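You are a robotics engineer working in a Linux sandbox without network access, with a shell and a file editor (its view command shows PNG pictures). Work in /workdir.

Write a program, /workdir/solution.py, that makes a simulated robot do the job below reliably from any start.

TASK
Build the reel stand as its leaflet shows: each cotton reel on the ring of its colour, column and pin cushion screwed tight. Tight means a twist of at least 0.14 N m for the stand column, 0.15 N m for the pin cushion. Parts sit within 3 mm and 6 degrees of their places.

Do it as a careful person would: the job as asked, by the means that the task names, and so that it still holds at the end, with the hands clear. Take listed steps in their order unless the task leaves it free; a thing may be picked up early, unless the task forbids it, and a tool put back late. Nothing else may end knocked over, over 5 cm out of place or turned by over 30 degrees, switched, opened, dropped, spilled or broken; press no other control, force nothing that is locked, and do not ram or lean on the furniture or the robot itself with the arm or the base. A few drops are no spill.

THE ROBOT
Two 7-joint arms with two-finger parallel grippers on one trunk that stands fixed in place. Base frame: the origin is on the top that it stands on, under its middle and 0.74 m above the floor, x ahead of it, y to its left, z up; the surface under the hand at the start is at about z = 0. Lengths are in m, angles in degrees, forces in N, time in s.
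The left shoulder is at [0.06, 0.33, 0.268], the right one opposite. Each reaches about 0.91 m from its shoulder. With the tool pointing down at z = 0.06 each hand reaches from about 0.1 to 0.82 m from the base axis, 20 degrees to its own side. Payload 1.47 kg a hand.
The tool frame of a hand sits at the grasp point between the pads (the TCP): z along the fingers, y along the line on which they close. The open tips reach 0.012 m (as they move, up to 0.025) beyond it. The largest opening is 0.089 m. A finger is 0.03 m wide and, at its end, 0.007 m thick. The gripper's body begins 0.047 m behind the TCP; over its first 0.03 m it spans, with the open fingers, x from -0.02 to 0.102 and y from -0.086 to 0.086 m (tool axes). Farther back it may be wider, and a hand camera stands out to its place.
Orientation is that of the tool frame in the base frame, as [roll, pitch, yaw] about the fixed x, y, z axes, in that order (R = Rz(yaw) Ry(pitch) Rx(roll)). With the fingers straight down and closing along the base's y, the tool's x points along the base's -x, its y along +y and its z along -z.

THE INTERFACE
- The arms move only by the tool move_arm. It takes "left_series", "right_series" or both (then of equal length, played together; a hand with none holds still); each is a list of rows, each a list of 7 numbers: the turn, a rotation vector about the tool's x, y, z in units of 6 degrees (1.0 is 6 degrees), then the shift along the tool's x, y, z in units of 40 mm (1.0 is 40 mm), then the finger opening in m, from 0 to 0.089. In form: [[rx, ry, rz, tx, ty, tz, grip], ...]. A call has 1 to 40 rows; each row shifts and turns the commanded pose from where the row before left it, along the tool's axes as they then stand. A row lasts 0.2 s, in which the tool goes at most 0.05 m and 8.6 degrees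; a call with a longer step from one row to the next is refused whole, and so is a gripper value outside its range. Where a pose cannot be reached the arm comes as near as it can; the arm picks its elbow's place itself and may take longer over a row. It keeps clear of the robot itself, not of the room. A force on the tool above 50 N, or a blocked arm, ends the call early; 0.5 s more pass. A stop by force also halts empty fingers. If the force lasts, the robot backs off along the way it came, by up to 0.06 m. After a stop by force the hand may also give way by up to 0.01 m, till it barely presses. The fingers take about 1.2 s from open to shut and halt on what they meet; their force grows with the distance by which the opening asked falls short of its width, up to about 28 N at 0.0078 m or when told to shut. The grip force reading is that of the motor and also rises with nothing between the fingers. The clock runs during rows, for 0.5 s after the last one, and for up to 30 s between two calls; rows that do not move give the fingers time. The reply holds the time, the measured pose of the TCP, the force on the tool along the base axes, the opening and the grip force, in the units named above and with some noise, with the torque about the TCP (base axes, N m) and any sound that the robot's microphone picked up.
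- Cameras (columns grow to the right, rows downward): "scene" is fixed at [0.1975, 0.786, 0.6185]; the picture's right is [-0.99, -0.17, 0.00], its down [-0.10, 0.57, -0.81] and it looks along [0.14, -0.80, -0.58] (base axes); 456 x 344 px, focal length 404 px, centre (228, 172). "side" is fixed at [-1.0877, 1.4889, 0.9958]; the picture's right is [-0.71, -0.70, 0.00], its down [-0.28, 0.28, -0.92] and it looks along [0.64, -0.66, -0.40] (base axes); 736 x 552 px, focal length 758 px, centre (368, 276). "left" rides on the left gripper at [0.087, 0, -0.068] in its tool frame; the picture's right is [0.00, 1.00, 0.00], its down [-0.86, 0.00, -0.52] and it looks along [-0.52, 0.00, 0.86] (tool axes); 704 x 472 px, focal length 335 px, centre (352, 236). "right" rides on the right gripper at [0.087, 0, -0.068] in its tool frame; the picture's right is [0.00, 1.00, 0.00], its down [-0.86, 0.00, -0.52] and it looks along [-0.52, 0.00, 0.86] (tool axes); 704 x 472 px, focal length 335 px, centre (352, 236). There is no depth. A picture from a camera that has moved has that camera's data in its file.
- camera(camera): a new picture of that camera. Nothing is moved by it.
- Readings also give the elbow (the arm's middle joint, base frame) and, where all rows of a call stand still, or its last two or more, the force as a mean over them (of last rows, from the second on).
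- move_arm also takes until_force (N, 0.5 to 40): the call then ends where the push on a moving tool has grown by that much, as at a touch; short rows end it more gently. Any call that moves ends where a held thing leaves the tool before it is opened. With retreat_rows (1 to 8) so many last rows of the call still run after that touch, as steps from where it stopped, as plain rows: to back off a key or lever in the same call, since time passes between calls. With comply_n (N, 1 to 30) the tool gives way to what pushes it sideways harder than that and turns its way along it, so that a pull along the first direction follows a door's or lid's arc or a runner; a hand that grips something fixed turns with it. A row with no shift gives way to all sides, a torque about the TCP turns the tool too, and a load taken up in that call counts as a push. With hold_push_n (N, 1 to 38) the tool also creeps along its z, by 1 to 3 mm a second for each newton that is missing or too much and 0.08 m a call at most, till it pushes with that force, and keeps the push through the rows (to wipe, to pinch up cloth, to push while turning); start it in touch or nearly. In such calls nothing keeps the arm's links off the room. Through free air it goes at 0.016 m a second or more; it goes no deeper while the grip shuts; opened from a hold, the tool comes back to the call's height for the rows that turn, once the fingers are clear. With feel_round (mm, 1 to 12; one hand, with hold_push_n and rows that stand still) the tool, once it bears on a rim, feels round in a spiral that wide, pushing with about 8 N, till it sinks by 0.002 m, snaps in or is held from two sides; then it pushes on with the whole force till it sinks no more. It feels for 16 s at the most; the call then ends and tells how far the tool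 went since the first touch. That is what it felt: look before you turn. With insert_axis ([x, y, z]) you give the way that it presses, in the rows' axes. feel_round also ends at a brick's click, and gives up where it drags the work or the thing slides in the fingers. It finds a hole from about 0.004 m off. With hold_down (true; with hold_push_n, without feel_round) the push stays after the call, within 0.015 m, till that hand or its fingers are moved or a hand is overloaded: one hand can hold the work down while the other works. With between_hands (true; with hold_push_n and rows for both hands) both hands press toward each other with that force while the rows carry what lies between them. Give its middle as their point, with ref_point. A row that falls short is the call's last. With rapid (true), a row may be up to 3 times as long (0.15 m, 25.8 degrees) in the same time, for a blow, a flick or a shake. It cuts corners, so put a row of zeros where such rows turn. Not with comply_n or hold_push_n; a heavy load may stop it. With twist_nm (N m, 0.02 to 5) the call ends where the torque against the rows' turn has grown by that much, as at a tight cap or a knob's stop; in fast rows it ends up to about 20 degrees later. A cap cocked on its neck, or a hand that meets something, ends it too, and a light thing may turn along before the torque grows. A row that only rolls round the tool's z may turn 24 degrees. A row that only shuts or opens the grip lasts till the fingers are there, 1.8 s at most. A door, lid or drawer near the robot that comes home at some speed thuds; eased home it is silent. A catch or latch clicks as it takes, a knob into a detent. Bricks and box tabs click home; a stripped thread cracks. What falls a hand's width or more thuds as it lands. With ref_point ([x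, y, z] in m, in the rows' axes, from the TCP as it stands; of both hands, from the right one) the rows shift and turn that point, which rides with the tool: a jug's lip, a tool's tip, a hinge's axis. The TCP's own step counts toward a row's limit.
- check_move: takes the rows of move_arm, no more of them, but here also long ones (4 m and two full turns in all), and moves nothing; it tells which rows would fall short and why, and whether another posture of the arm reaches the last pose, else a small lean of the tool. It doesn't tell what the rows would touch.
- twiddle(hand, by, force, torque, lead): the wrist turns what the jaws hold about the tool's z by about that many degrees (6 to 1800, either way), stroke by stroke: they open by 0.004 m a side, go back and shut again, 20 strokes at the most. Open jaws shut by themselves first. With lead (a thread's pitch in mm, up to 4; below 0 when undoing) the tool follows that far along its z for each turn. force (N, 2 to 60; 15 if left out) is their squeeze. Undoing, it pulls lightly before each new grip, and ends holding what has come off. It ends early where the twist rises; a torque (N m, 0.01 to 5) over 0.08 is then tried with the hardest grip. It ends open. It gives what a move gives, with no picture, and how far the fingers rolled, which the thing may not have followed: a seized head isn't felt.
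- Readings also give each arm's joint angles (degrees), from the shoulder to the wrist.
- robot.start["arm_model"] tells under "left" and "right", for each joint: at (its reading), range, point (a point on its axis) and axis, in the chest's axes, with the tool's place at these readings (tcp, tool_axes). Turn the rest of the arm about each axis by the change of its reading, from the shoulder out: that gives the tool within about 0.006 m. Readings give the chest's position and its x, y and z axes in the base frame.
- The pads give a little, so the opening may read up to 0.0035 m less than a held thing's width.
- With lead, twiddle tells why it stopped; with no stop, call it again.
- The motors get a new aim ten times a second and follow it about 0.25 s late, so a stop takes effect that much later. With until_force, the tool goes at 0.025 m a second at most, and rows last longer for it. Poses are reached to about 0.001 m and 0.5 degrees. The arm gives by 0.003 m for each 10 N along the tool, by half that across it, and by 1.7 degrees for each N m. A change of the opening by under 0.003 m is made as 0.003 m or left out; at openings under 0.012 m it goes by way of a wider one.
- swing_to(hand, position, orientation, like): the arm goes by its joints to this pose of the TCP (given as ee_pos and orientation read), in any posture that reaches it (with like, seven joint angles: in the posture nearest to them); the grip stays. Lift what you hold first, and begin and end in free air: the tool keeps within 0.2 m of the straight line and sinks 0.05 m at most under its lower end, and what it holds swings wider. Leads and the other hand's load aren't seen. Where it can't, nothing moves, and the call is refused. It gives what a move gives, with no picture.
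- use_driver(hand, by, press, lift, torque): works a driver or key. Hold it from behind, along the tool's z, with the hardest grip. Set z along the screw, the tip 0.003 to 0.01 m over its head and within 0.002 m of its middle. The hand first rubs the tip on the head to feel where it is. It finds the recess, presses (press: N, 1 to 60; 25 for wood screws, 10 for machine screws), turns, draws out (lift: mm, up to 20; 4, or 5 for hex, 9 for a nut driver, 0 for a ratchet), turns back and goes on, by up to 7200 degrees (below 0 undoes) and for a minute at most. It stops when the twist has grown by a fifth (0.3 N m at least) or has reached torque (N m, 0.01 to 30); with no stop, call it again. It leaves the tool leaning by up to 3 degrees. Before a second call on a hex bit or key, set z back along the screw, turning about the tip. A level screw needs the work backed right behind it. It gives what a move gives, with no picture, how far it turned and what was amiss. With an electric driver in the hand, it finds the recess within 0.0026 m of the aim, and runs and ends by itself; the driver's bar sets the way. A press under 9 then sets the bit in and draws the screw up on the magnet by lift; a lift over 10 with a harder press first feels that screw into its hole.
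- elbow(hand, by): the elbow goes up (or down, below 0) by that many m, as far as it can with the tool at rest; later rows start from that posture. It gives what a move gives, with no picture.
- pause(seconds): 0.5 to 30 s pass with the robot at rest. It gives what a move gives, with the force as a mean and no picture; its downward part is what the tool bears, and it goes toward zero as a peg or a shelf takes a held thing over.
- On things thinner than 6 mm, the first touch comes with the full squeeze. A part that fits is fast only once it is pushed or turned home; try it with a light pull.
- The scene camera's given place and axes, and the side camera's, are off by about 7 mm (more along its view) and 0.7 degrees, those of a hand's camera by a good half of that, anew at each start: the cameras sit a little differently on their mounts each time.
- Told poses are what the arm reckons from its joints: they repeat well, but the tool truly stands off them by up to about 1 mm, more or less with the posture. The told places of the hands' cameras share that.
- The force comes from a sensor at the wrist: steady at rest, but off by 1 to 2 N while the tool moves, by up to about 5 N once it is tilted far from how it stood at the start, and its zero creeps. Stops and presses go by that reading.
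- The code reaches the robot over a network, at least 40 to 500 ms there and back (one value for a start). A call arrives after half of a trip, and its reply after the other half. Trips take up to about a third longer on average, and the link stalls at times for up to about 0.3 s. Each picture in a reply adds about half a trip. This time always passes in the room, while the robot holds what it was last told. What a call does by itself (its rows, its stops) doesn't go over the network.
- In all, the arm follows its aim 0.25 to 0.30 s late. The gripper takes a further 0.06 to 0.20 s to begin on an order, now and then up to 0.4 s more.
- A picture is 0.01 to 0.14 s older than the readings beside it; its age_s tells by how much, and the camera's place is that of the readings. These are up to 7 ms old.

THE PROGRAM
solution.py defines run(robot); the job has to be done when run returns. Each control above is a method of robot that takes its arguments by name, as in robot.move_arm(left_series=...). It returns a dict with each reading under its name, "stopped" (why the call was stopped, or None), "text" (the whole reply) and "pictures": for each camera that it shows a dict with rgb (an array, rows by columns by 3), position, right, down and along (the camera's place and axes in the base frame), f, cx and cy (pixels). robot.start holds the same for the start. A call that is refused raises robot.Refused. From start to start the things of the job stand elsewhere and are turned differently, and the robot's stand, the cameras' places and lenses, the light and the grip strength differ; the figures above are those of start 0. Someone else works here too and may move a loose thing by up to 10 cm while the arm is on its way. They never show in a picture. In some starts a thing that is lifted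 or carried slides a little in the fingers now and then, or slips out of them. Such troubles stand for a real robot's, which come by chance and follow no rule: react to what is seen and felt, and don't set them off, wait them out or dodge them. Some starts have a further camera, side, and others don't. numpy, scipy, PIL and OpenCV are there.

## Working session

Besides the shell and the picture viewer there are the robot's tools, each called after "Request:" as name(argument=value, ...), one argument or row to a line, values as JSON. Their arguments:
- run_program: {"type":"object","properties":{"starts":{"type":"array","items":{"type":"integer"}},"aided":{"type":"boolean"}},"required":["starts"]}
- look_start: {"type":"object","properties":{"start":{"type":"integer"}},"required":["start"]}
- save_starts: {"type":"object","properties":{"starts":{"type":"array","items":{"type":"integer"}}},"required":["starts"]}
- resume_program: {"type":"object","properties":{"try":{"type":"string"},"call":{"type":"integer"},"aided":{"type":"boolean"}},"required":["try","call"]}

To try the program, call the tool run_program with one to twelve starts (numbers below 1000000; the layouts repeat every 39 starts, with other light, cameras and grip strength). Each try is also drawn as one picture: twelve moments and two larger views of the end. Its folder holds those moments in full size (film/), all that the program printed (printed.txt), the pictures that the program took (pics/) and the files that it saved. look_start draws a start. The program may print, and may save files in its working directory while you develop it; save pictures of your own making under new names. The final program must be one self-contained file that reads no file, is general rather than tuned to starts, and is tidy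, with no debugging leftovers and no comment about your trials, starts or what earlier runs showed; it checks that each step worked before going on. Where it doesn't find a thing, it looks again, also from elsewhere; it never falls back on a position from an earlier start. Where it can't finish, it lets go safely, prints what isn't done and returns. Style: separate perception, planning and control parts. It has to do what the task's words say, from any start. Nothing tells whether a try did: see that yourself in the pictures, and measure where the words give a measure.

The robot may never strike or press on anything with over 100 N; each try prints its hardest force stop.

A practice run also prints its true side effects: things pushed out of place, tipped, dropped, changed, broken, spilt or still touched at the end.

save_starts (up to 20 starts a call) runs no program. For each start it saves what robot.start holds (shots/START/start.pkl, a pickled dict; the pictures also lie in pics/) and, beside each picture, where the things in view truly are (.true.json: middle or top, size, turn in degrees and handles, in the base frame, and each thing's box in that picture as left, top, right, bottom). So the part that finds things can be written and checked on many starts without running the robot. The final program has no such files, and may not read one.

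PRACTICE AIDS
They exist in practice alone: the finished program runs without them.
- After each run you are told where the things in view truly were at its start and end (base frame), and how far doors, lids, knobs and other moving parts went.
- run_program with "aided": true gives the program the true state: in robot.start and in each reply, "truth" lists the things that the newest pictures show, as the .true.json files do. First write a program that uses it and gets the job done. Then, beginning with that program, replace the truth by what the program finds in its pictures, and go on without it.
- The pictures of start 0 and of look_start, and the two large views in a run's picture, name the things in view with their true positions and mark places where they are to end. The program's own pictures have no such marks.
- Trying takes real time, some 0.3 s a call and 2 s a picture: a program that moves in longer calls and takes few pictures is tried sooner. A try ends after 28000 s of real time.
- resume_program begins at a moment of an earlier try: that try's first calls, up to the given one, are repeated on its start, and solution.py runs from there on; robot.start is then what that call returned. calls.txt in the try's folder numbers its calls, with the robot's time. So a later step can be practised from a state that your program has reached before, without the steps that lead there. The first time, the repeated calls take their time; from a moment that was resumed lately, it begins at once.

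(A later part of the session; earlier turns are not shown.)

```bash
cd /workdir && cat src/e2_grasp.py src/f_arm.py
```

```text
# =============================================================================
# Planning: where to look from, how to hold a part and where to put it
# =============================================================================

POINTING_DOWN = np.diag([-1.0, 1.0, -1.0])
CAMERA_SLANT = angle_between(CAMERA_MOUNT[:3, 2], UP)
HOVER = 0.06
# The heights on each kind's axis that the pads take when it is turned over, and its width there.
WAISTS = {"column": ((0.068, 0.055, 0.080), 0.029), "pin": ((0.055, 0.062), 0.008), "reel": ((0.028, 0.020), 0.0296),
          "thimble": ((0.011,), 0.0185), "dish": ((0.010,), 0.080), "cushion": ((0.039,), 0.050)}
# The same for a grasp from its upper end, with how far behind the fingertips that place may lie, best first.
SHOULDERS = {"column": (0.085, 0.029, (0.020, 0.012)), "pin": (0.064, 0.008, (0.012, 0.008)),
             "reel": (0.038, 0.0296, (0.013, 0.008)), "thimble": (0.014, 0.018, (0.008, 0.005)),
             "dish": (0.012, 0.080, (0.007, 0.004)), "cushion": (0.039, 0.050, (0.013, 0.009))}


def viewpoint(target, distance, azimuth, elevation, raised=0.0):
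    """The tool pose from which the hand's camera sees the target, that many degrees above its picture's middle."""
    toward_eye = heading(azimuth) * np.cos(np.radians(elevation)) + UP * np.sin(np.radians(elevation))
    rotation = turn(UP, azimuth - 180) @ turn(EY, elevation - 90 + CAMERA_SLANT + raised) @ POINTING_DOWN
    return pose(target + distance * toward_eye - rotation @ CAMERA_MOUNT[:3, 3], rotation)


@dataclass(eq=False)
class Grasp:
    """How a part lies in the tool frame, its width there, and what counts against holding it so."""
    hold: np.ndarray
    width: float
    cost: float = 0.0
    slack: float = 0.014

    @property
    def opening(self):
        return min(self.width + self.slack, WIDE_OPEN)

    @property
    def lean(self):
        return angle_between(self.hold[:3, 2], -UP)

    def tools(self, place, rolls):
        """Tool poses round the axis of the part at a place; at roll 0 and 180 the fingers close along a level line."""
        frame = pose(place[:3, 3], axes_along(place[:3, 2], UP))
        return np.array([frame @ pose(rotation=turn(UP, roll)) @ inverse(self.hold) for roll in rolls])

    def aligned(self, tool, place):
        """The tool pose, turned least from the given one, with which the part is at the place."""
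        rotation = Rotation.align_vectors([place[:3, 2]], [tool[:3, :3] @ self.hold[:3, 2]])[0].as_matrix() @ tool[:3, :3]
        return pose(place[:3, 3] - rotation @ self.hold[:3, 3], rotation)


def grasp_at(width, height, depth, lean=0.0, forward=0.0, cost=0.0):
    """A grasp with the part's upper end toward the palm, or leaning from there toward the camera."""
    rotation = turn(EY, -lean) @ POINTING_DOWN
    pinch = np.array([forward, 0, fingertip_reach(width) - depth])
    return Grasp(pose(pinch - height * rotation[:, 2], rotation), width, cost)


def with_narrow_openings(grasps):
    return sorted(grasps + [replace(grasp, slack=0.007, cost=grasp.cost + 1) for grasp in grasps],
                  key=lambda grasp: grasp.cost)


def top_grasps(part):
    height, width, depths = SHOULDERS[part.kind]
    return with_narrow_openings([grasp_at(width, height, depth, cost=0.5 * rank) for rank, depth in enumerate(depths)])


def leaning_grasps(part, tilt):
    """Grasps with which the part can be brought to the given tilt."""
    heights, width = WAISTS[part.kind]
    halfway = (part.tilt + tilt) / 2
    forwards = MM * np.array([0, -3, 3, -6, 6, -9, 9] if part.kind == "thimble" else [0, -9, 9])
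    grasps = [grasp_at(width, height, depth, side * (halfway + off), forward,
                       abs(off) / 40 + 0.3 * rank + (0.014 - depth) / 0.008 + abs(forward) / 0.012)
              for rank, height in enumerate(heights) for side in (1, -1) for off in (0, -8, 8, -15, 15, -30, 30, 45)
              for depth in (0.014, 0.009, 0.005, 0.002) for forward in forwards
              if max(abs(halfway + off - part.tilt), abs(halfway + off - tilt)) < 68]
    return with_narrow_openings([grasp for grasp in grasps if (
        part.shape.distance(carry(inverse(grasp.hold), PALM[:, :3])) - PALM[:, 3]).min() > 3 * MM])


def next_tilt(part):
    """The tilt at which a part is set down next; one move turns it by little more than a right angle."""
    return 0 if part.tilt < 108 else 70 if part.kind == "cushion" else 90


def look_height(part):
    """How far over its seat a held part leaves the camera a view of its mate."""
    return FITTINGS[part.kind].entry + (0.09 if part.kind == "dish" else 0.025)


@dataclass(eq=False)
class Reach:
    """A tool pose at a part, the pose from which it is approached, and the posture there."""
    tool: np.ndarray
    above: np.ndarray
    joints: np.ndarray
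    cost: float


@dataclass(eq=False)
class Plan:
    """Which arm takes a part and how; tilt is that at which it is set down, or None if it goes onto the stand."""
    arm: object
    grasp: Grasp
    reach: Reach
    cost: float
    tilt: float = None


class Planner:
    """Chooses grasps and tool poses that are free and within an arm's reach."""

    def __init__(self, space):
        self.space, self.scene = space, space.scene
        self.failed, self.carried = [], set()

    def viewpoints(self, arm, target, distance, elevations, unlike=(), ignore=()):
        """Free tool poses that show the target, with their postures; the nearest first, unlike given azimuths."""
        others, around, awkward = self.scene.things(but=ignore), target + 0.01 * spokes(1, 1), []
        azimuths = [azimuth for azimuth in range(0, 360, 30)
                    if all(abs((azimuth - other + 180) % 360 - 180) > 55 for other in unlike)]
        for farther, lower in ((0, 0), (0.05, 0), (0.11, 0), (0.08, 15), (0.18, 10)):
            options = []
            for azimuth, rank in grid(azimuths, range(len(elevations))):
                tool = viewpoint(target, distance + farther, azimuth, elevations[rank] - lower, 4)
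                if self.space.hand_gap(tool, arm.opening)[0] > 0.018:
                    eye = carry(tool, CAMERA_MOUNT[:3, 3])
                    hidden = np.any([thing.hides(eye, around) for thing in others], 0).mean()
                    options.append((4 * hidden + 0.7 * rank + separation(arm.pose, tool)[1] / 120, azimuth, tool))
            for cost, azimuth, tool in sorted(options, key=lambda option: option[0]):
                found = cost < 4 and self.space.postures(arm, [tool])
                if found and found[1] < 1:
                    yield tool, found[0][0], azimuth
                elif found and found[1] < 4:
                    awkward.append((tool, found[0][0], azimuth))
        yield from awkward

    def over_floor(self, tools, grasp):
        tips = placed(tools, finger_spheres(grasp.width))
        return (tips[..., 2] - tips[..., 3] - self.scene.floor(tips[..., :3])).min(1)

    def free_tools(self, part, grasp, tools, away, ignore=()):
        """Those tool poses that leave the hand room at the part and on its way out: (cost, tool, tool above)."""
        ignore = [part, *ignore]
        tools = tools[(tools[:, 2, 2] < -0.35) & (self.over_floor(tools, grasp) > 0.8 * MM)]
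        gaps = np.full(len(tools), 1.0)
        for share, opening in ((0, grasp.opening), (0, grasp.width), (0.15, grasp.opening), (0.35, grasp.opening),
                               (0.65, grasp.opening), (1, grasp.opening), (1, WIDE_OPEN)):
            if not len(tools):
                return []
            raised = [shifted(tool, share * away) for tool in tools]
            gaps = np.minimum(gaps, self.space.hand_gap(raised, opening, ignore, floor=False) - 4 * MM * (share == 1))
            tools, gaps = tools[gaps > 0.5 * MM], gaps[gaps > 0.5 * MM]
        if not len(tools):
            return []
        sight = spheres(np.linspace(CAMERA_MOUNT[:3, 3], carry(grasp.hold, part.shape.middle), 12)[:-3], 14 * MM)
        blocked = np.any([self.space.room_gap(placed(np.array([shifted(tool, rise * UP) for tool in tools]), sight),
                                              ignore, floor=False) < 0 for rise in (0.02, HOVER)], 0)
        return [(grasp.cost + (max(0, 0.01 - gap) / 0.005) ** 2 + 2 * hidden, tool, shifted(tool, away))
                for gap, hidden, tool in zip(gaps, blocked, tools)]

    def reach(self, arm, options, most=6):
        """The best of the options that the arm can reach; those like an earlier failure count as worse."""
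        def price(option):
            cost, tool, _ = option
            alike = sum(other is arm and separation(tool, failed)[0] < 0.03 and separation(tool, failed)[1] < 25
                        for other, failed in self.failed)
            return cost + 2 * alike + separation(arm.pose, tool)[1] / 500

        reaches = []
        for cost, (_, tool, above) in sorted(zip(map(price, options), options), key=lambda each: each[0]):
            if reaches and (len(reaches) == most or min(each.cost for each in reaches) < cost + 0.3):
                break
            found = self.space.postures(arm, [above, tool])
            if found:
                reaches.append(Reach(tool, above, found[0][0], cost + found[1]))
        return min(reaches, key=lambda each: each.cost, default=None)

    def picks(self, part, grasp):
        rolls = range(0, 360, 15) if part.tilt < 25 or part.tilt > 155 else (0, 180, -15, 15, 165, 195, -30, 30, 150, 210)
        options = self.free_tools(part, grasp, grasp.tools(part.pose, rolls), HOVER * UP)
        return [(cost + 4 * abs(tool[2, 1]), tool, above) for cost, tool, above in options]

    def to_seat(self, arm, part, grasp):
        seat, stand = self.scene.seat(part), self.scene.stand()
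        top = max(other.at(other.shape.height)[2] for other in stand)
        away = max(look_height(part), top + 0.02 - seat[2, 3]) * seat[:3, 2]
        mates = [other for other in stand if np.linalg.norm((other.pose - seat)[:2, 3]) < 0.02]
        tight = replace(grasp, slack=0.007)
        return self.reach(arm, self.free_tools(part, tight, grasp.tools(seat, range(0, 360, 15)), away, mates))

    def to_floor(self, arm, part, grasp, places):
        """The thimble is so low that the fingers may touch the board just before it does."""
        for place in places:
            tools = grasp.tools(place, range(0, 360, 20) if place[2, 2] > 0.9 else (0, 180))
            lift = np.clip(MM - self.over_floor(tools, grasp).max(), 0, 8 * MM if part.kind == "thimble" else 0)
            tools[:, 2, 3] += lift
            reach = self.reach(arm, self.free_tools(part, replace(grasp, slack=0.014), tools, HOVER * UP), most=3)
            if reach:
                return replace(reach, cost=reach.cost + lift / 0.004)
        return None

    def free_spots(self, part):
        """Level spots on the board; first those near the part that are roomy and well away from the robot."""
        half = BOARD_SIZE[:2] / 2 - 0.05
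        spots = carry(self.scene.board.pose, grid(np.arange(-half[0], half[0], 0.015),
                                                  np.arange(-half[1], half[1], 0.015), [BOARD_SIZE[2]]))
        room = np.min([thing.distance(spots + height * UP) - 0.2 * height
                       for thing in self.scene.things(but=[part]) for height in (0.012, 0.1)], 0)
        from_robot = self.space.stand_gap(spheres(spots + 0.09 * UP, 0)[:, None])
        cost = np.maximum(0, 0.08 - room) / 0.015 + np.maximum(0, 0.21 - from_robot) / 0.025 \
            + np.linalg.norm((spots - part.middle)[:, :2], axis=1) / 0.25
        chosen = []
        for index in np.argsort(cost):
            if room[index] > part.shape.radius + 0.008 and all(np.linalg.norm(spots[index] - spot) > 0.06 for spot in chosen):
                chosen.append(spots[index])
        return chosen[:4]

    def places(self, part, tilt):
        """Poses in which to set the part down; if it lies, first those from which it is easy to stand up."""
        if not tilt:
            return [pose(spot) for spot in self.free_spots(part)]
        (height, *_), width = WAISTS[part.kind]

        def trouble(place):
            tools = np.concatenate([grasp_at(width, height, -0.01, lean).tools(place, (0, 180)) for lean in (-45, 45)])
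            tools = tools[tools[:, 2, 2] < -0.4]
            gaps = self.space.hand_gap(tools, width + 0.014, [part], floor=False)
            found = [self.space.postures(arm, [tools[gaps.argmax()]]) for arm in self.space.arms.values()]
            return (max(0, 0.02 - gaps.max()) / 0.01) ** 2 + min(each[1] if each else 9 for each in found)

        return sorted((rest_pose(part.shape, self.scene, spot, azimuth, tilt) for spot in self.free_spots(part)[:3]
                       for azimuth in range(0, 360, 45)), key=trouble)[:10]

    def _best_plan(self, part, grasps, tilt):
        best, places = None, None if tilt is None else self.places(part, tilt)
        for arm in sorted(self.space.arms.values(), key=lambda arm: np.linalg.norm(arm.pose[:3, 3] - part.middle)):
            handicap, found, missed = 0.4 * arm.parked, 0, 0
            for grasp in grasps:
                if found == 4 or missed == 25 or (best and best.cost < 2 * grasp.cost + handicap + 0.6):
                    break
                options = self.picks(part, grasp)
                pick = self.reach(arm, options)
                place = pick and (self.to_seat(arm, part, grasp) if tilt is None else self.to_floor(arm, part, grasp, places))
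                found, missed = found + bool(place), missed + bool(options and not pick)
                if place and (not best or pick.cost + place.cost + handicap < best.cost):
                    best = Plan(arm, grasp, pick, pick.cost + place.cost + handicap, tilt)
        return best

    def _turning_plan(self, part, tilt):
        """Of a lying part that is alike at both ends, the end that suits better becomes the upper one."""
        ways = [part.pose]
        if part.kind in ("pin", "reel") and abs(part.tilt - 90) < 18:
            ways.append(centred(part.shape, part.middle, -part.axis))
        plans = []
        for part.pose in ways:
            plans.append(self._best_plan(part, leaning_grasps(part, tilt or 0), tilt))
        plan, part.pose = min(zip(plans, ways), key=lambda each: each[0].cost if each[0] else np.inf)
        return plan

    def plan(self, part):
        """Onto the stand if the part can be taken as it must be held there, else to a better place on the board."""
        plan = self._best_plan(part, top_grasps(part), None) if part.tilt < 25 else None
        if not plan and part.kind == "pin":
            plan = self._turning_plan(part, None)
        return plan or self.plan_move(part)

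    def plan_move(self, part):
        """Turn the part toward upright; where that is too cramped, first take it to an open place as it lies."""
        turning = None if part.kind == "pin" else self._turning_plan(part, next_tilt(part))
        if part.tilt < 25 or (turning and (turning.cost < 6.5 or part in self.carried)):
            return turning
        tilt = 70 if part.kind == "cushion" else 90
        carrying = self._best_plan(part, leaning_grasps(part, tilt), tilt)
        if not carrying or (turning and turning.cost < carrying.cost + 3.5):
            return turning
        self.carried.add(part)
        return carrying

    def foot_shift(self):
        """A short, free shift after which the foot lies flat and firm; None if it does so already."""
        scene, foot = self.scene, self.scene.foot
        shifts = grid(*[np.arange(-0.046, 0.047, 0.002)] * 2, [0])
        shifts = shifts[np.linalg.norm(shifts, axis=1) < 0.0465]
        inside = scene.inside_board(foot.at(0) + shifts)
        firmness = np.where(inside < -foot.shape.radius - 4 * MM, 0.055, np.minimum(inside, 0.055))
        length = np.linalg.norm(shifts, axis=1)
        if firmness[length.argmin()] > 0.042:
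            return None
        free = np.ones(len(shifts), bool)
        for thing in scene.things(but=scene.stand()):
            room = [np.linalg.norm((foot.at(0) + share * shifts)[:, None, :2] - thing.hull()[:, :2], axis=-1).min(1)
                    - foot.shape.radius for share in (0, 0.5, 1)]
            free &= np.min(room, 0) > np.minimum(8 * MM, room[0] - MM)
        best = np.argmax(np.where(free, firmness - 0.1 * length, -1))
        return shifts[best] if firmness[best] > firmness[length.argmin()] + 8 * MM else None

    def plan_drag(self, shift):
        """The foot is drawn by its stud, with a finger behind it."""
        foot, grasp, plans = self.scene.foot, grasp_at(0.008, FOOT_TOP + 9 * MM, 5 * MM), []
        tools = grasp.tools(foot.pose, range(0, 360, 10))
        ignore = self.scene.stand()
        options = [(cost + 2 * (1 - abs(tool[:3, 1] @ unit(shift))), tool, above)
                   for cost, tool, above in self.free_tools(foot, grasp, tools, HOVER * UP, ignore)
                   if self.space.hand_gap(shifted(tool, shift), grasp.opening, ignore, floor=False)[0] > 3 * MM]
        for arm in self.space.arms.values():
            reach = self.reach(arm, options)
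            if reach:
                plans.append(Plan(arm, grasp, reach, reach.cost))
        return min(plans, key=lambda plan: plan.cost, default=None)
# =============================================================================
# Control: one arm
# =============================================================================

class Setback(Exception):
    """A step did not work out; it may be tried again."""


class Refusal(Setback):
    """The robot did not take an order."""


class Arm:
    """Moves one arm, and keeps its readings, its commanded pose and what it holds."""

    def __init__(self, robot, name):
        self.robot, self.name = robot, name
        chest = pose(robot.start["chest position"], np.transpose(robot.start["chest axes"]))
        self.kinematics = Kinematics(robot.start["arm_model"][name], chest)
        self.camera = Camera()
        self.grip = WIDE_OPEN
        self.load, self.grasp = None, None
        self._read(robot.start)
        self.aim = self.pose
        self.waiting = self.joints

    def _read(self, reply):
        def value(key):
            return np.array(reply[f"{self.name}_{key}"], float)

        self.reply, self.stopped = reply, reply["stopped"]
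        self.pose = pose(value("ee_pos"), Rotation.from_euler("xyz", value("orientation"), degrees=True).as_matrix())
        self.joints = np.radians(value("joint angles"))
        self.opening = float(value("opening"))

    def _order(self, control, **arguments):
        try:
            self._read(control(**arguments))
        except self.robot.Refused as refusal:
            raise Refusal(f"the robot refused an order ({refusal})") from refusal

    @property
    def holding(self):
        """Whether the fingers are as far apart as the load is wide."""
        return bool(self.load) and abs(self.opening - self.grasp.width) < 4.5 * MM

    @property
    def parked(self):
        return np.abs(self.joints - self.waiting).max() < 0.1

    def load_spheres(self):
        return spheres(carry(self.grasp.hold, self.load.shape.rings(8)), 3 * MM)

    def _rows(self, targets, step, swivel):
        rows, last = [], self.aim
        for target in targets:
            distance, angle = separation(last, target)
            count = int(np.ceil(max(distance / step, angle / swivel, 1e-6)))
            stations = [between(last, target, k / count) for k in range(count + 1)]
            for before, after in zip(stations, stations[1:]):
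                change = inverse(before) @ after
                rotvec = Rotation.from_matrix(change[:3, :3]).as_rotvec(degrees=True)
                rows.append(([*(rotvec / 6), *(change[:3, 3] / 0.04), self.grip], after))
            last = target
        return rows

    def move(self, *targets, step=0.02, swivel=6.0, rest=0, **options):
        """Go straight through the targets, then rest for some rows. False if the move was stopped."""
        rows = self._rows(targets, step, swivel)
        rows += [([0.0] * 6 + [self.grip], rows[-1][1] if rows else self.aim)] * rest
        for first in range(0, len(rows), 40):
            batch = rows[first:first + 40]
            series = [[float(value) for value in row] for row, _ in batch]
            self._order(self.robot.move_arm, **{f"{self.name}_series": series}, **options)
            self.aim = self.pose if self.stopped or "hold_push_n" in options else batch[-1][1]
            if self.stopped:
                return False
        return True

    def glide(self, *targets, **options):
        """A straight move that has to arrive."""
        if not self.move(*targets, **options):
            raise Setback(f"a move ended early ({self.stopped})")
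        if separation(self.pose, targets[-1])[0] > 6 * MM:
            raise Setback("a move fell short")

        if opening != self.grip:
            self.grip = float(np.clip(opening, 0, WIDE_OPEN))
            self.move(rest=1)

    def swing(self, target, joints):
        orientation = Rotation.from_matrix(target[:3, :3]).as_euler("xyz", degrees=True)
        self._order(self.robot.swing_to, hand=self.name, position=target[:3, 3].tolist(),
                    orientation=orientation.tolist(), like=np.degrees(joints).tolist())
        self.aim = self.pose if self.stopped else target
        if self.stopped:
            raise Setback(f"a swing ended early ({self.stopped})")

    def twiddle(self, degrees, pitch, torque, squeeze):
        """Turn what is between the fingers, which end open: how far they rolled, and whether the twist stopped them."""
        self._order(self.robot.twiddle, hand=self.name, by=degrees, force=squeeze, torque=torque,
                    lead=float(np.copysign(pitch / MM, degrees)))
        self.aim, self.grip = self.pose, self.opening
        return abs(self.reply.get("fingers rolled", 0.0)), "torque asked" in (self.stopped or "")

    def pause(self, seconds=0.5):
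        self._order(self.robot.pause, seconds=seconds)

    def picture(self):
        return self.robot.camera(camera=self.name)["pictures"][self.name]
```

```bash
cd /workdir && cat src/g_look.py src/h_handle.py src/i_build.py
```

```text
# =============================================================================
# Control: getting about and looking
# =============================================================================

PARKED = np.radians([-52, -4, 0, 112, 0, 72, 0])
SURVEY_LANES = {"right": (-0.04, -0.22, -0.40), "left": (0.04, 0.20, 0.36)}
# A sweep goes out along the lanes and back: the x of the point looked at, the azimuth and the elevation.
SWEEPS = (((0.33, 180, 70), (0.26, 0, 65)), ((0.42, 150, 62), (0.20, -35, 72)), ((0.28, 215, 75), (0.34, 40, 70)))
LOOSE_PARTS = [("dish", ""), ("column", ""), ("cushion", "")] + [("reel", colour) for colour in COLOURS] + [("thimble", "")]
# The least match with which a thing counts as seen.
SEEN = {"column": 0.42, "pin": 0.36, "reel": 0.40, "thimble": 0.27, "dish": 0.50, "cushion": 0.45}
FIXTURE_SEEN = 0.5


class Lookout:
    """Takes the hands about, and keeps the scene up to date from their cameras."""

    def __init__(self, robot):
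        self.scene = Scene()
        self.arms = {name: Arm(robot, name) for name in HANDS}
        self.space = Space(self.scene, self.arms)
        self.planner = Planner(self.space)
        self.sweeps = 0
        self.close_ups = {}

    def travel(self, arm, tool, joints):
        """Swing to the tool pose by a free way, with the other arm out of it."""
        other = self.space.other(arm)
        if not other.parked:
            self.park(other)
        barred = []
        while len(barred) < 4:
            way = self.space.way(arm, joints, barred)
            if way is None:
                break
            try:
                for posture in way:
                    arm.swing(tool if posture is way[-1] else arm.kinematics.tools(posture)[0], posture)
                return
            except Refusal:
                barred.append((arm.joints, posture))
        raise Setback("there is no free way for the arm")

    def go(self, arm, tool):
        found = self.space.postures(arm, [tool])
        if not found:
            raise Setback("a place is out of reach")
        self.travel(arm, tool, found[0][0])

    def park(self, arm):
        if np.abs(arm.joints - PARKED).max() > 0.3:
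            self.travel(arm, arm.kinematics.tools(PARKED)[0], PARKED)
        arm.waiting = arm.joints

    def look(self, arm):
        arm.pause()
        return View(arm.picture(), arm.camera, arm.pose, arm.opening, self.space.robot_hulls(arm))

    def sweep(self):
        """Views of the whole table; each sweep takes them from other sides than the last."""
        (near, far), views = SWEEPS[self.sweeps % len(SWEEPS)], []
        for name, lanes in SURVEY_LANES.items():
            arm, own = self.arms[name], []
            self.park(self.space.other(arm))
            for (x, azimuth, elevation), y in [(near, y) for y in lanes] + [(far, y) for y in lanes[::-1]]:
                with suppress(Setback):
                    self.go(arm, viewpoint(np.array([x, y, 0]), 0.37, azimuth, elevation))
                    own.append(self.look(arm))
            if own and not self.sweeps:
                balance_colours(arm.camera, own)
            views += own
        self.sweeps += 1
        if not views:
            raise Setback("the table cannot be seen")
        return views

    def close_views(self, arm, target, count, ignore, distance=0.17, elevations=(56, 68, 80)):
        """Views of a place from several sides."""
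        views, azimuths = [], []
        for _ in range(count):
            for tool, joints, azimuth in islice(self.planner.viewpoints(arm, target, distance, elevations, azimuths, ignore), 4):
                with suppress(Setback):
                    self.travel(arm, tool, joints)
                    views.append(self.look(arm))
                    azimuths.append(azimuth)
                    break
        return views

    def survey(self):
        """Find everything, and set each camera's mount right by the foot's rings."""
        scene, views = self.scene, self.sweep()
        scene.parts.clear()
        self.read_fixtures(views)
        scene.parts += [Part("pin", place, colour) for place, colour in zip(scene.pin_places(), COLOURS)]
        scene.parts.append(Part("peg", pose(), fitted=True))
        scene.move_foot(scene.foot.pose)
        for arm in (self.arms["left"], self.arms["right"]):
            own = [view for view in views if view.camera is arm.camera]
            close = self.close_views(arm, scene.foot.at(FOOT_TOP), 4, scene.stand(), 0.19, (60, 75))
            self.calibrate(arm.camera, own, close)
        foot = scene.foot.pose
        self.read_fixtures(views)
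        scene.move_foot(foot)
        for kind, colour in LOOSE_PARTS:
            part = Part(kind, pose(), colour)
            part.pose, _ = find_part(views, scene, part)
            scene.parts.append(part)

    def calibrate(self, camera, far, close):
        scene = self.scene
        fit = fit_outline(far + close, scene.foot, foot_edges, [6, 6, 6, 5, 5, 6], (14, 10, 8, 5, 3, 2, 2), camera=camera)
        if len(close) < 2 or min(fit_outline([view], replace(scene.foot, pose=fit.pose), foot_edges, [0] * 6, (2,)).support
                                 for view in close) < 0.5:
            camera.mount = CAMERA_MOUNT.copy()
            raise Setback("the views of the foot do not agree")
        scene.move_foot(fit.pose)

    def read_fixtures(self, views):
        scene = self.scene
        foot, foot_match = find_foot(Evidence(views))
        evidence = Evidence(views, [foot])
        board, board_match = find_board(evidence)
        block, block_match = find_block(evidence, board)
        leaflet, leaflet_match = find_leaflet(evidence, board)
        if min(foot_match, board_match) < FIXTURE_SEEN or (not scene.block and min(block_match, leaflet_match) < FIXTURE_SEEN):
            raise Setback("the foot, the board, the pin block or the leaflet was not found")
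        for thing, outline in ((board, board_edges), (block, block_edges), (leaflet, leaflet_edges)):
            thing.pose = fit_outline(views, thing, outline, [6, 6, 0, 0, 0, 2]).pose
        stored = [pin for pin in scene.parts if scene.stored(pin)]
        scene.board, scene.foot = board, scene.foot or foot
        scene.leaflet = leaflet if leaflet_match > FIXTURE_SEEN else scene.leaflet
        if block_match > FIXTURE_SEEN - 0.2:
            self.move_block(block, stored)
        if judge_foot(views, scene) < 0.5:
            scene.move_foot(fit_outline(views, foot, foot_edges, [5, 5, 3, 4, 4, 4]).pose)

    def move_block(self, block, stored):
        for pin in stored:
            pin.pose = block.pose @ inverse(self.scene.block.pose) @ pin.pose
        self.scene.block = block

    def read_foot(self, views, held=(), loose=False):
        """Refit the stand; if it is not where it was, search the views for it. True if it has moved."""
        scene, before = self.scene, self.scene.foot.pose
        on_it = scene.stand()[1:]
        outline, hiding = stand_edges([part for part in on_it if part.kind == "column"]), on_it + list(held)
        spread = [4, 4, 2, 4, 4, 4] if loose else [2, 2, 0.2, 0.1, 0.1, 2]
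        fit = fit_outline(views, scene.foot, outline, spread, (9, 5, 3, 2, 2), hiding)
        if fit.support < 0.45:
            found, _ = find_foot(Evidence(views, held), scene.foot.middle[:2] + [[-0.2], [0.2]])
            scene.move_foot(found.pose)
            fit = fit_outline(views, scene.foot, outline, [4, 4, 1, 2, 2, 4], (9, 5, 3, 2, 2), hiding)
        if fit.support < 0.45 or fit.count < 25:
            scene.move_foot(before)
            raise Setback("the foot is not to be seen")
        scene.move_foot(fit.pose)
        return separation(before, fit.pose)[0] > 6 * MM or separation(before, fit.pose)[1] > 6

    def look_at_foot(self, loose=False):
        scene = self.scene
        for arm in self.arms_near(scene.foot):
            views = self.close_views(arm, scene.foot.at(FOOT_TOP), 3, scene.stand(), 0.24, (60, 72))
            if len(views) > 1:
                self.read_foot(views, loose=loose)
                return views
        raise Setback("the foot cannot be looked at")

    def arms_near(self, part):
        """The arms, the one better placed for the part first."""
        def cost(arm):
            distance = np.linalg.norm((arm.kinematics.shoulder - part.middle)[:2])
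            return max(0.24 - distance, distance - 0.5, 0) + 0.05 * arm.parked

        return sorted(self.arms.values(), key=cost)

    def inspect(self, part):
        """Look closely, from two sides, round where the part was. True if it is there."""
        scene, views = self.scene, []
        for arm in self.arms_near(part):
            views += self.close_views(arm, part.middle, 2 - len(views), [part])
        if not views:
            return False
        place, match = find_part(views, scene, part, part.middle[:2] + [[-0.15], [0.15]], [part.middle])
        on_mate, mate_match = find_on_mates(views, scene, part)
        if mate_match > match - 0.03:
            place, match = on_mate, mate_match
        if match < SEEN[part.kind]:
            return False
        moved = np.linalg.norm(carry(place, part.shape.middle) - part.middle) > 0.04
        part.pose, self.close_ups = straightened(scene, replace(part, pose=place)), {part: views}
        return self.inspect(part) if moved else True

    def locate(self, part):
        """Find a part that is not on the stand: where it was, else anywhere on the table."""
        if self.inspect(part):
            return
        views = self.sweep()
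        self.read_fixtures(views)
        for other in self.scene.parts:
            if other is not part and not other.fitted and not self.scene.stored(other) \
                    and judge(views, other, self.scene.things(but=[other, part])) < SEEN[other.kind]:
                place, match = find_part(views, self.scene, other)
                other.pose = place if match > SEEN[other.kind] else other.pose
        for place, match in sorted([find_part(views, self.scene, part), find_on_mates(views, self.scene, part)],
                                   key=lambda found: -found[1]):
            if match > SEEN[part.kind] - 0.1:
                part.pose = place
                if self.inspect(part):
                    return
        raise Setback("it was not found")

    def confirm(self, arm, part):
        """A last look from above the part, just before the hand goes down to it."""
        scene, view = self.scene, self.look(arm)
        others = scene.things(but=[part])
        if scene.stored(part):
            fit = fit_outline([view], scene.block, block_edges, [2, 2, 0.3, 0, 0, 1], (6, 3, 2), scene.parts)
            self.move_block(replace(scene.block, pose=fit.pose), [pin for pin in scene.parts if scene.stored(pin)])
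            trial, least = part, 0.2
        else:
            trial, _ = polished(self.close_ups.get(part, []) + [view], part, part.pose, others, (2, 2, 2, 3, 3, 0))
            least = SEEN[part.kind] - 0.05
        if polished([view], trial, trial.pose, others, (0.7, 0.7, 0.7, 1, 1, 0))[1] < least:
            raise Setback("it is not where it was")
        part.pose = straightened(scene, trial)

    def read_load(self, arm):
        """See how the held part lies in the fingers."""
        part, view = arm.load, self.look(arm)
        if not arm.holding:
            raise Setback("it slipped out of the fingers")
        hold, match = find_in_hand(view, part, arm.grasp.hold)
        if match > SEEN[part.kind] - 0.15:
            arm.grasp = replace(arm.grasp, hold=hold)
        part.pose = arm.pose @ arm.grasp.hold
        return view

    def is_home(self, views, part):
        """Whether the views show the part in its seat."""
        place, match = find_on_mates(views, self.scene, part)
        offset = carry(inverse(self.scene.seat(part)), carry(place, part.shape.middle)) - part.shape.middle
        return match > SEEN[part.kind] - 0.08 and np.abs(offset).max() < 2.8 * MM \
            and angle_between(place[:3, 2], self.scene.foot.axis) < 6
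# =============================================================================
# Control: taking, setting down, fitting and screwing
# =============================================================================

class Handler:
    """The moves that touch a part. Each checks its outcome and raises a Setback if that is amiss."""

    def __init__(self, lookout):
        self.lookout, self.scene, self.planner = lookout, lookout.scene, lookout.planner

    def approach(self, arm, reach):
        self.planner.failed.append((arm, reach.tool))
        self.lookout.travel(arm, reach.above, reach.joints)

    def close_on(self, arm, part, grasp, tool):
        """From above the tool pose, go down and shut the fingers on the part."""
        above = shifted(tool, HOVER * UP)
        arm.grip = grasp.opening
        arm.glide(above, rest=5)
        if not arm.move(tool, step=0.004, until_force=7) and separation(arm.pose, tool)[0] > 2.5 * MM:
            raise Setback("the fingers met something on their way down")
        arm.set_grip(0.0)
        found = inverse(arm.pose) @ part.pose
        hold = pose(found[:3, 3] * [1, 0, 1], axes_along(found[:3, 2] * [1, 0, 1], grasp.hold[:3, 0]))
        arm.load, arm.grasp = part, replace(grasp, hold=hold)
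        if not arm.holding:
            arm.load = None
            arm.set_grip(grasp.opening)
            raise Setback("the fingers did not close on it as they should")

    def take(self, plan, part):
        arm, grasp = plan.arm, plan.grasp
        self.approach(arm, plan.reach)
        self.lookout.confirm(arm, part)
        self.close_on(arm, part, grasp, grasp.aligned(plan.reach.tool, part.pose))
        arm.glide(shifted(arm.aim, HOVER * UP), step=0.012)

    def release(self, arm, way_out, slack=0.014):
        part = arm.load
        part.pose, arm.load = arm.pose @ arm.grasp.hold, None
        arm.set_grip(min(arm.grasp.width + slack, WIDE_OPEN))
        self.withdraw(arm, way_out)

    @staticmethod
    def withdraw(arm, way_out):
        arm.glide(shifted(arm.aim, way_out), step=0.012)
        arm.set_grip(WIDE_OPEN)

    def set_down(self, arm, tilt):
        """Put the load on a free place of the board, at the given tilt."""
        part = arm.load
        reach = self.planner.to_floor(arm, part, arm.grasp, self.planner.places(part, tilt))
        if not reach:
            raise Setback("there is no place to set it down")
        meant = reach.tool @ arm.grasp.hold
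        self.approach(arm, reach)
        self.lookout.read_load(arm)
        tool = arm.grasp.aligned(reach.tool, meant)
        arm.glide(shifted(tool, 8 * MM * UP), step=0.012)
        arm.move(shifted(tool, -8 * MM * UP), step=MM, until_force=3.5)
        self.release(arm, HOVER * UP)

    def bring_over_seat(self, arm):
        """Carry the load to above the stand and look; the way out from its seat."""
        part = arm.load
        for _ in range(4):
            reach = self.planner.to_seat(arm, part, arm.grasp)
            if not reach:
                raise Setback("it cannot be brought to its seat as it is held")
            before = arm.grasp.hold
            self.approach(arm, reach)
            view = self.lookout.read_load(arm)
            foot_moved = self.lookout.read_foot([view], [part])
            if part.kind == "reel" and self.recolour(view, part):
                continue
            if not foot_moved and separation(before, arm.grasp.hold)[1] < 5:
                return reach.above[:3, 3] - reach.tool[:3, 3]
        raise Setback("the part or the stand keeps moving")

    def recolour(self, view, reel):
        """If the held reel is clearly of another colour than was thought, swap the two names."""
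        colour, share = thread_colour([view], reel, ())
        twin = next(other for other in self.scene.all("reel") if other.colour == colour)
        if twin is reel or twin.fitted or share < 0.6:
            return False
        reel.colour, twin.colour = twin.colour, reel.colour
        return True

    def insert(self, arm):
        """Bring the load onto its mate, down to its seat or to where its thread begins; the way out from there."""
        part, scene = arm.load, self.scene
        way_out, fitting = self.bring_over_seat(arm), FITTINGS[arm.load.kind]
        for attempt in range(3):
            if attempt or np.linalg.norm(way_out) > look_height(part) + 0.02:
                arm.glide(arm.grasp.aligned(arm.aim, scene.seat(part, look_height(part))), step=0.005, until_force=8)
                if self.lookout.read_foot([self.lookout.read_load(arm)], [part]):
                    raise Setback("the stand has moved")
            arm.glide(arm.grasp.aligned(arm.aim, scene.seat(part, fitting.entry + 8 * MM)), step=0.008, rest=1)
            if self.press_home(arm, fitting):
                return way_out
        raise Setback("it does not go onto its mate")

    def press_home(self, arm, fitting):
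        home = arm.grasp.aligned(arm.aim, self.scene.seat(arm.load, fitting.thread))
        axis = self.scene.foot.axis

        def gap():
            return (arm.pose[:3, 3] - home[:3, 3]) @ axis

        arm.move(shifted(home, -3 * MM * axis), step=1.5 * MM, until_force=5)
        if gap() > 2 * MM and arm.holding:
            arm.move(rest=6, hold_push_n=9, feel_round=4, insert_axis=(-axis @ arm.pose[:3, :3]).tolist())
        if not arm.holding:
            raise Setback("it slipped out of the fingers")
        return gap() < (2.5 * MM if fitting.thread else fitting.entry - 7 * MM)

    def screw(self, arm):
        """Screw the load, which rests on its thread, tight; the fingers end open round it."""
        part, fitting = arm.load, FITTINGS[arm.load.kind]
        true_grasp = top_grasps(part)[0]
        coaxial = true_grasp.aligned(arm.aim, self.scene.seat(part, fitting.thread))
        part.pose, arm.load = self.scene.seat(part), None
        if np.linalg.norm(np.cross((arm.pose - coaxial)[:3, 3], part.axis)) > 1.2 * MM or separation(arm.pose, coaxial)[1] > 2:
            arm.set_grip(true_grasp.opening)
            arm.glide(coaxial, step=0.003, swivel=2, rest=1)
        left, confirmed = 360 * (fitting.thread / fitting.pitch + 3), 0
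        while left > 0 and confirmed < 2:
            rolled, tight = arm.twiddle(40 if confirmed else 540, fitting.pitch, TIGHT, 12)
            confirmed = confirmed + 1 if tight else 0
            left -= max(rolled, 40)
        if confirmed < 2:
            raise Setback("it does not get tight")

    def fit(self, arm):
        """Put the load on the stand and see that it is home."""
        part = arm.load
        way_out = self.insert(arm)
        if FITTINGS[part.kind].thread:
            self.screw(arm)
            self.withdraw(arm, way_out + 0.02 * UP)
        else:
            self.release(arm, way_out, slack=0.007)
        part.pose = self.scene.seat(part)
        view = self.lookout.look(arm)
        with suppress(Setback):
            self.lookout.read_foot([view], [part])
        if not self.lookout.is_home([view], part) and not self.lookout.is_home(self.lookout.look_at_foot(), part):
            raise Setback("it is not home")
        part.pose, part.fitted = self.scene.seat(part), True

    def drag_foot(self, shift):
        foot, plan = self.scene.foot, self.planner.plan_drag(shift)
        if not plan:
            raise Setback("its stud cannot be reached")
        arm = plan.arm
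        self.approach(arm, plan.reach)
        if self.lookout.read_foot([self.lookout.look(arm)]):
            raise Setback("it has moved")
        end = foot.at(0) + shift
        end[2] = BOARD_SIZE[2] * (self.scene.inside_board(end) > 0)
        self.close_on(arm, foot, plan.grasp, plan.grasp.aligned(plan.reach.tool, foot.pose))
        try:
            arm.move(arm.grasp.aligned(arm.aim, pose(end)), step=0.003, swivel=1, rest=2, until_force=35)
        finally:
            before, held, arm.load = foot.pose, arm.pose @ arm.grasp.hold, None
            self.scene.move_foot(pose(held[:3, 3], axes_along(held[:3, 2], before[:3, 0])))
            arm.set_grip(plan.grasp.opening)
        self.withdraw(arm, HOVER * UP)

    def recover(self):
        """After a setback: have both hands empty, open and well above the table."""
        for arm in self.lookout.arms.values():
            part = arm.load
            if part:
                arm.pause()
                part.pose = arm.pose @ arm.grasp.hold
            if arm.holding:
                self.rise(arm)
                for tilt in (90,) if part.kind == "pin" else (next_tilt(part), 90, part.tilt):
                    with suppress(Setback):
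                        if arm.holding:
                            self.set_down(arm, tilt)
            if arm.holding:
                arm.move(shifted(arm.aim, -arm.pose[2, 3] * UP), step=0.003, until_force=4)
                arm.set_grip(arm.grasp.opening)
            if arm.load:
                part.pose = rest_pose(part.shape, self.scene, carry(arm.pose @ arm.grasp.hold, part.shape.middle), 0, 90)
                arm.load = None
            self.rise(arm)
            arm.set_grip(WIDE_OPEN)

    @staticmethod
    def rise(arm):
        arm.aim = arm.pose if separation(arm.pose, arm.aim)[0] > 6 * MM else arm.aim
        if arm.pose[2, 3] < 0.2:
            arm.move(shifted(arm.aim, (0.22 - arm.pose[2, 3]) * UP), step=0.012)
# =============================================================================
# The job
# =============================================================================

class Builder:
    """Goes through the leaflet's steps in their order."""

    TRIES = 6

    def __init__(self, robot):
        self.lookout = Lookout(robot)
        self.handler = Handler(self.lookout)
        self.scene, self.planner = self.lookout.scene, self.lookout.planner
        self.doubted = set()

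    def attempt(self, name, action, *arguments):
        """Do something; after a setback, clear the hands and tell so."""
        try:
            action(*arguments)
        except Setback as setback:
            print(f"Setback with {name}: {setback}.")
            with suppress(Setback):
                self.handler.recover()
            return False
        self.planner.failed.clear()
        return True

    def lay_foot_flat(self):
        shift = self.planner.foot_shift()
        if shift is not None:
            try:
                self.handler.drag_foot(shift)
            finally:
                self.handler.recover()
                self.lookout.look_at_foot(loose=True)
        if self.scene.foot.tilt > 2.5:
            raise Setback("it does not lie flat")

    def make_room(self, part):
        """Move the nearest loose neighbour of a part that cannot be taken."""
        neighbours = [other for other in self.scene.parts if other is not part and not other.fitted and other.kind != "pin"]
        neighbour = min(neighbours, key=lambda other: part.distance(other.hull()).min(), default=None)
        if neighbour and part.distance(neighbour.hull()).min() < 0.06:
            self.lookout.locate(neighbour)
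            plan = self.planner.plan_move(neighbour)
            if plan:
                self.handler.take(plan, neighbour)
                self.handler.set_down(plan.arm, plan.tilt)
                return
        raise Setback("there is no way to take it")

    def mount(self, part):
        """Bring a part onto the stand, first turning it upright if need be."""
        scene, doubted = self.scene, part in self.doubted
        self.doubted.add(part)
        for _ in range(5):
            if doubted or not scene.stored(part):
                self.lookout.locate(part)
            if doubted and not FITTINGS[part.kind].thread and self.lookout.is_home(self.lookout.close_ups[part], part):
                part.pose, part.fitted = scene.seat(part), True
                return
            plan = self.planner.plan(part)
            if not plan:
                self.make_room(part)
                continue
            self.handler.take(plan, part)
            if plan.tilt is None:
                self.handler.fit(plan.arm)
                return
            self.handler.set_down(plan.arm, plan.tilt)
        raise Setback("it does not stay upright")

    def mount_all(self, kind):
        for _ in range(self.TRIES):
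            for part in self.scene.all(kind):
                if not part.fitted:
                    self.attempt(f"the {part.name}", self.mount, part)
        return all(part.fitted for part in self.scene.all(kind))

    def check_stand(self):
        views = self.lookout.look_at_foot()
        for part in self.scene.parts:
            if part.kind in ("reel", "thimble", "dish", "cushion") and not self.lookout.is_home(views, part):
                print(f"The {part.name} does not seem to be home.")

    def build(self):
        """Returns what is not done."""
        if not any(self.attempt("the survey", self.lookout.survey) for _ in range(3)):
            return ["everything, as the parts were not found"]
        any(self.attempt("the foot", self.lay_foot_flat) for _ in range(3))
        if all(map(self.mount_all, FITTINGS)):
            self.attempt("the last check", self.check_stand)
        return [f"the {part.name}" for kind in FITTINGS for part in self.scene.all(kind) if not part.fitted]

    def clear_hands(self):
        for arm in sorted(self.lookout.arms.values(), key=lambda arm: arm.parked):
            self.attempt(f"clearing the {arm.name} hand", self.lookout.park, arm)


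def run(robot):
    builder = Builder(robot)
    missing = builder.build()
    builder.clear_hands()
    print("Not done: " + ", ".join(missing) + "." if missing else "The reel stand is built.")
```

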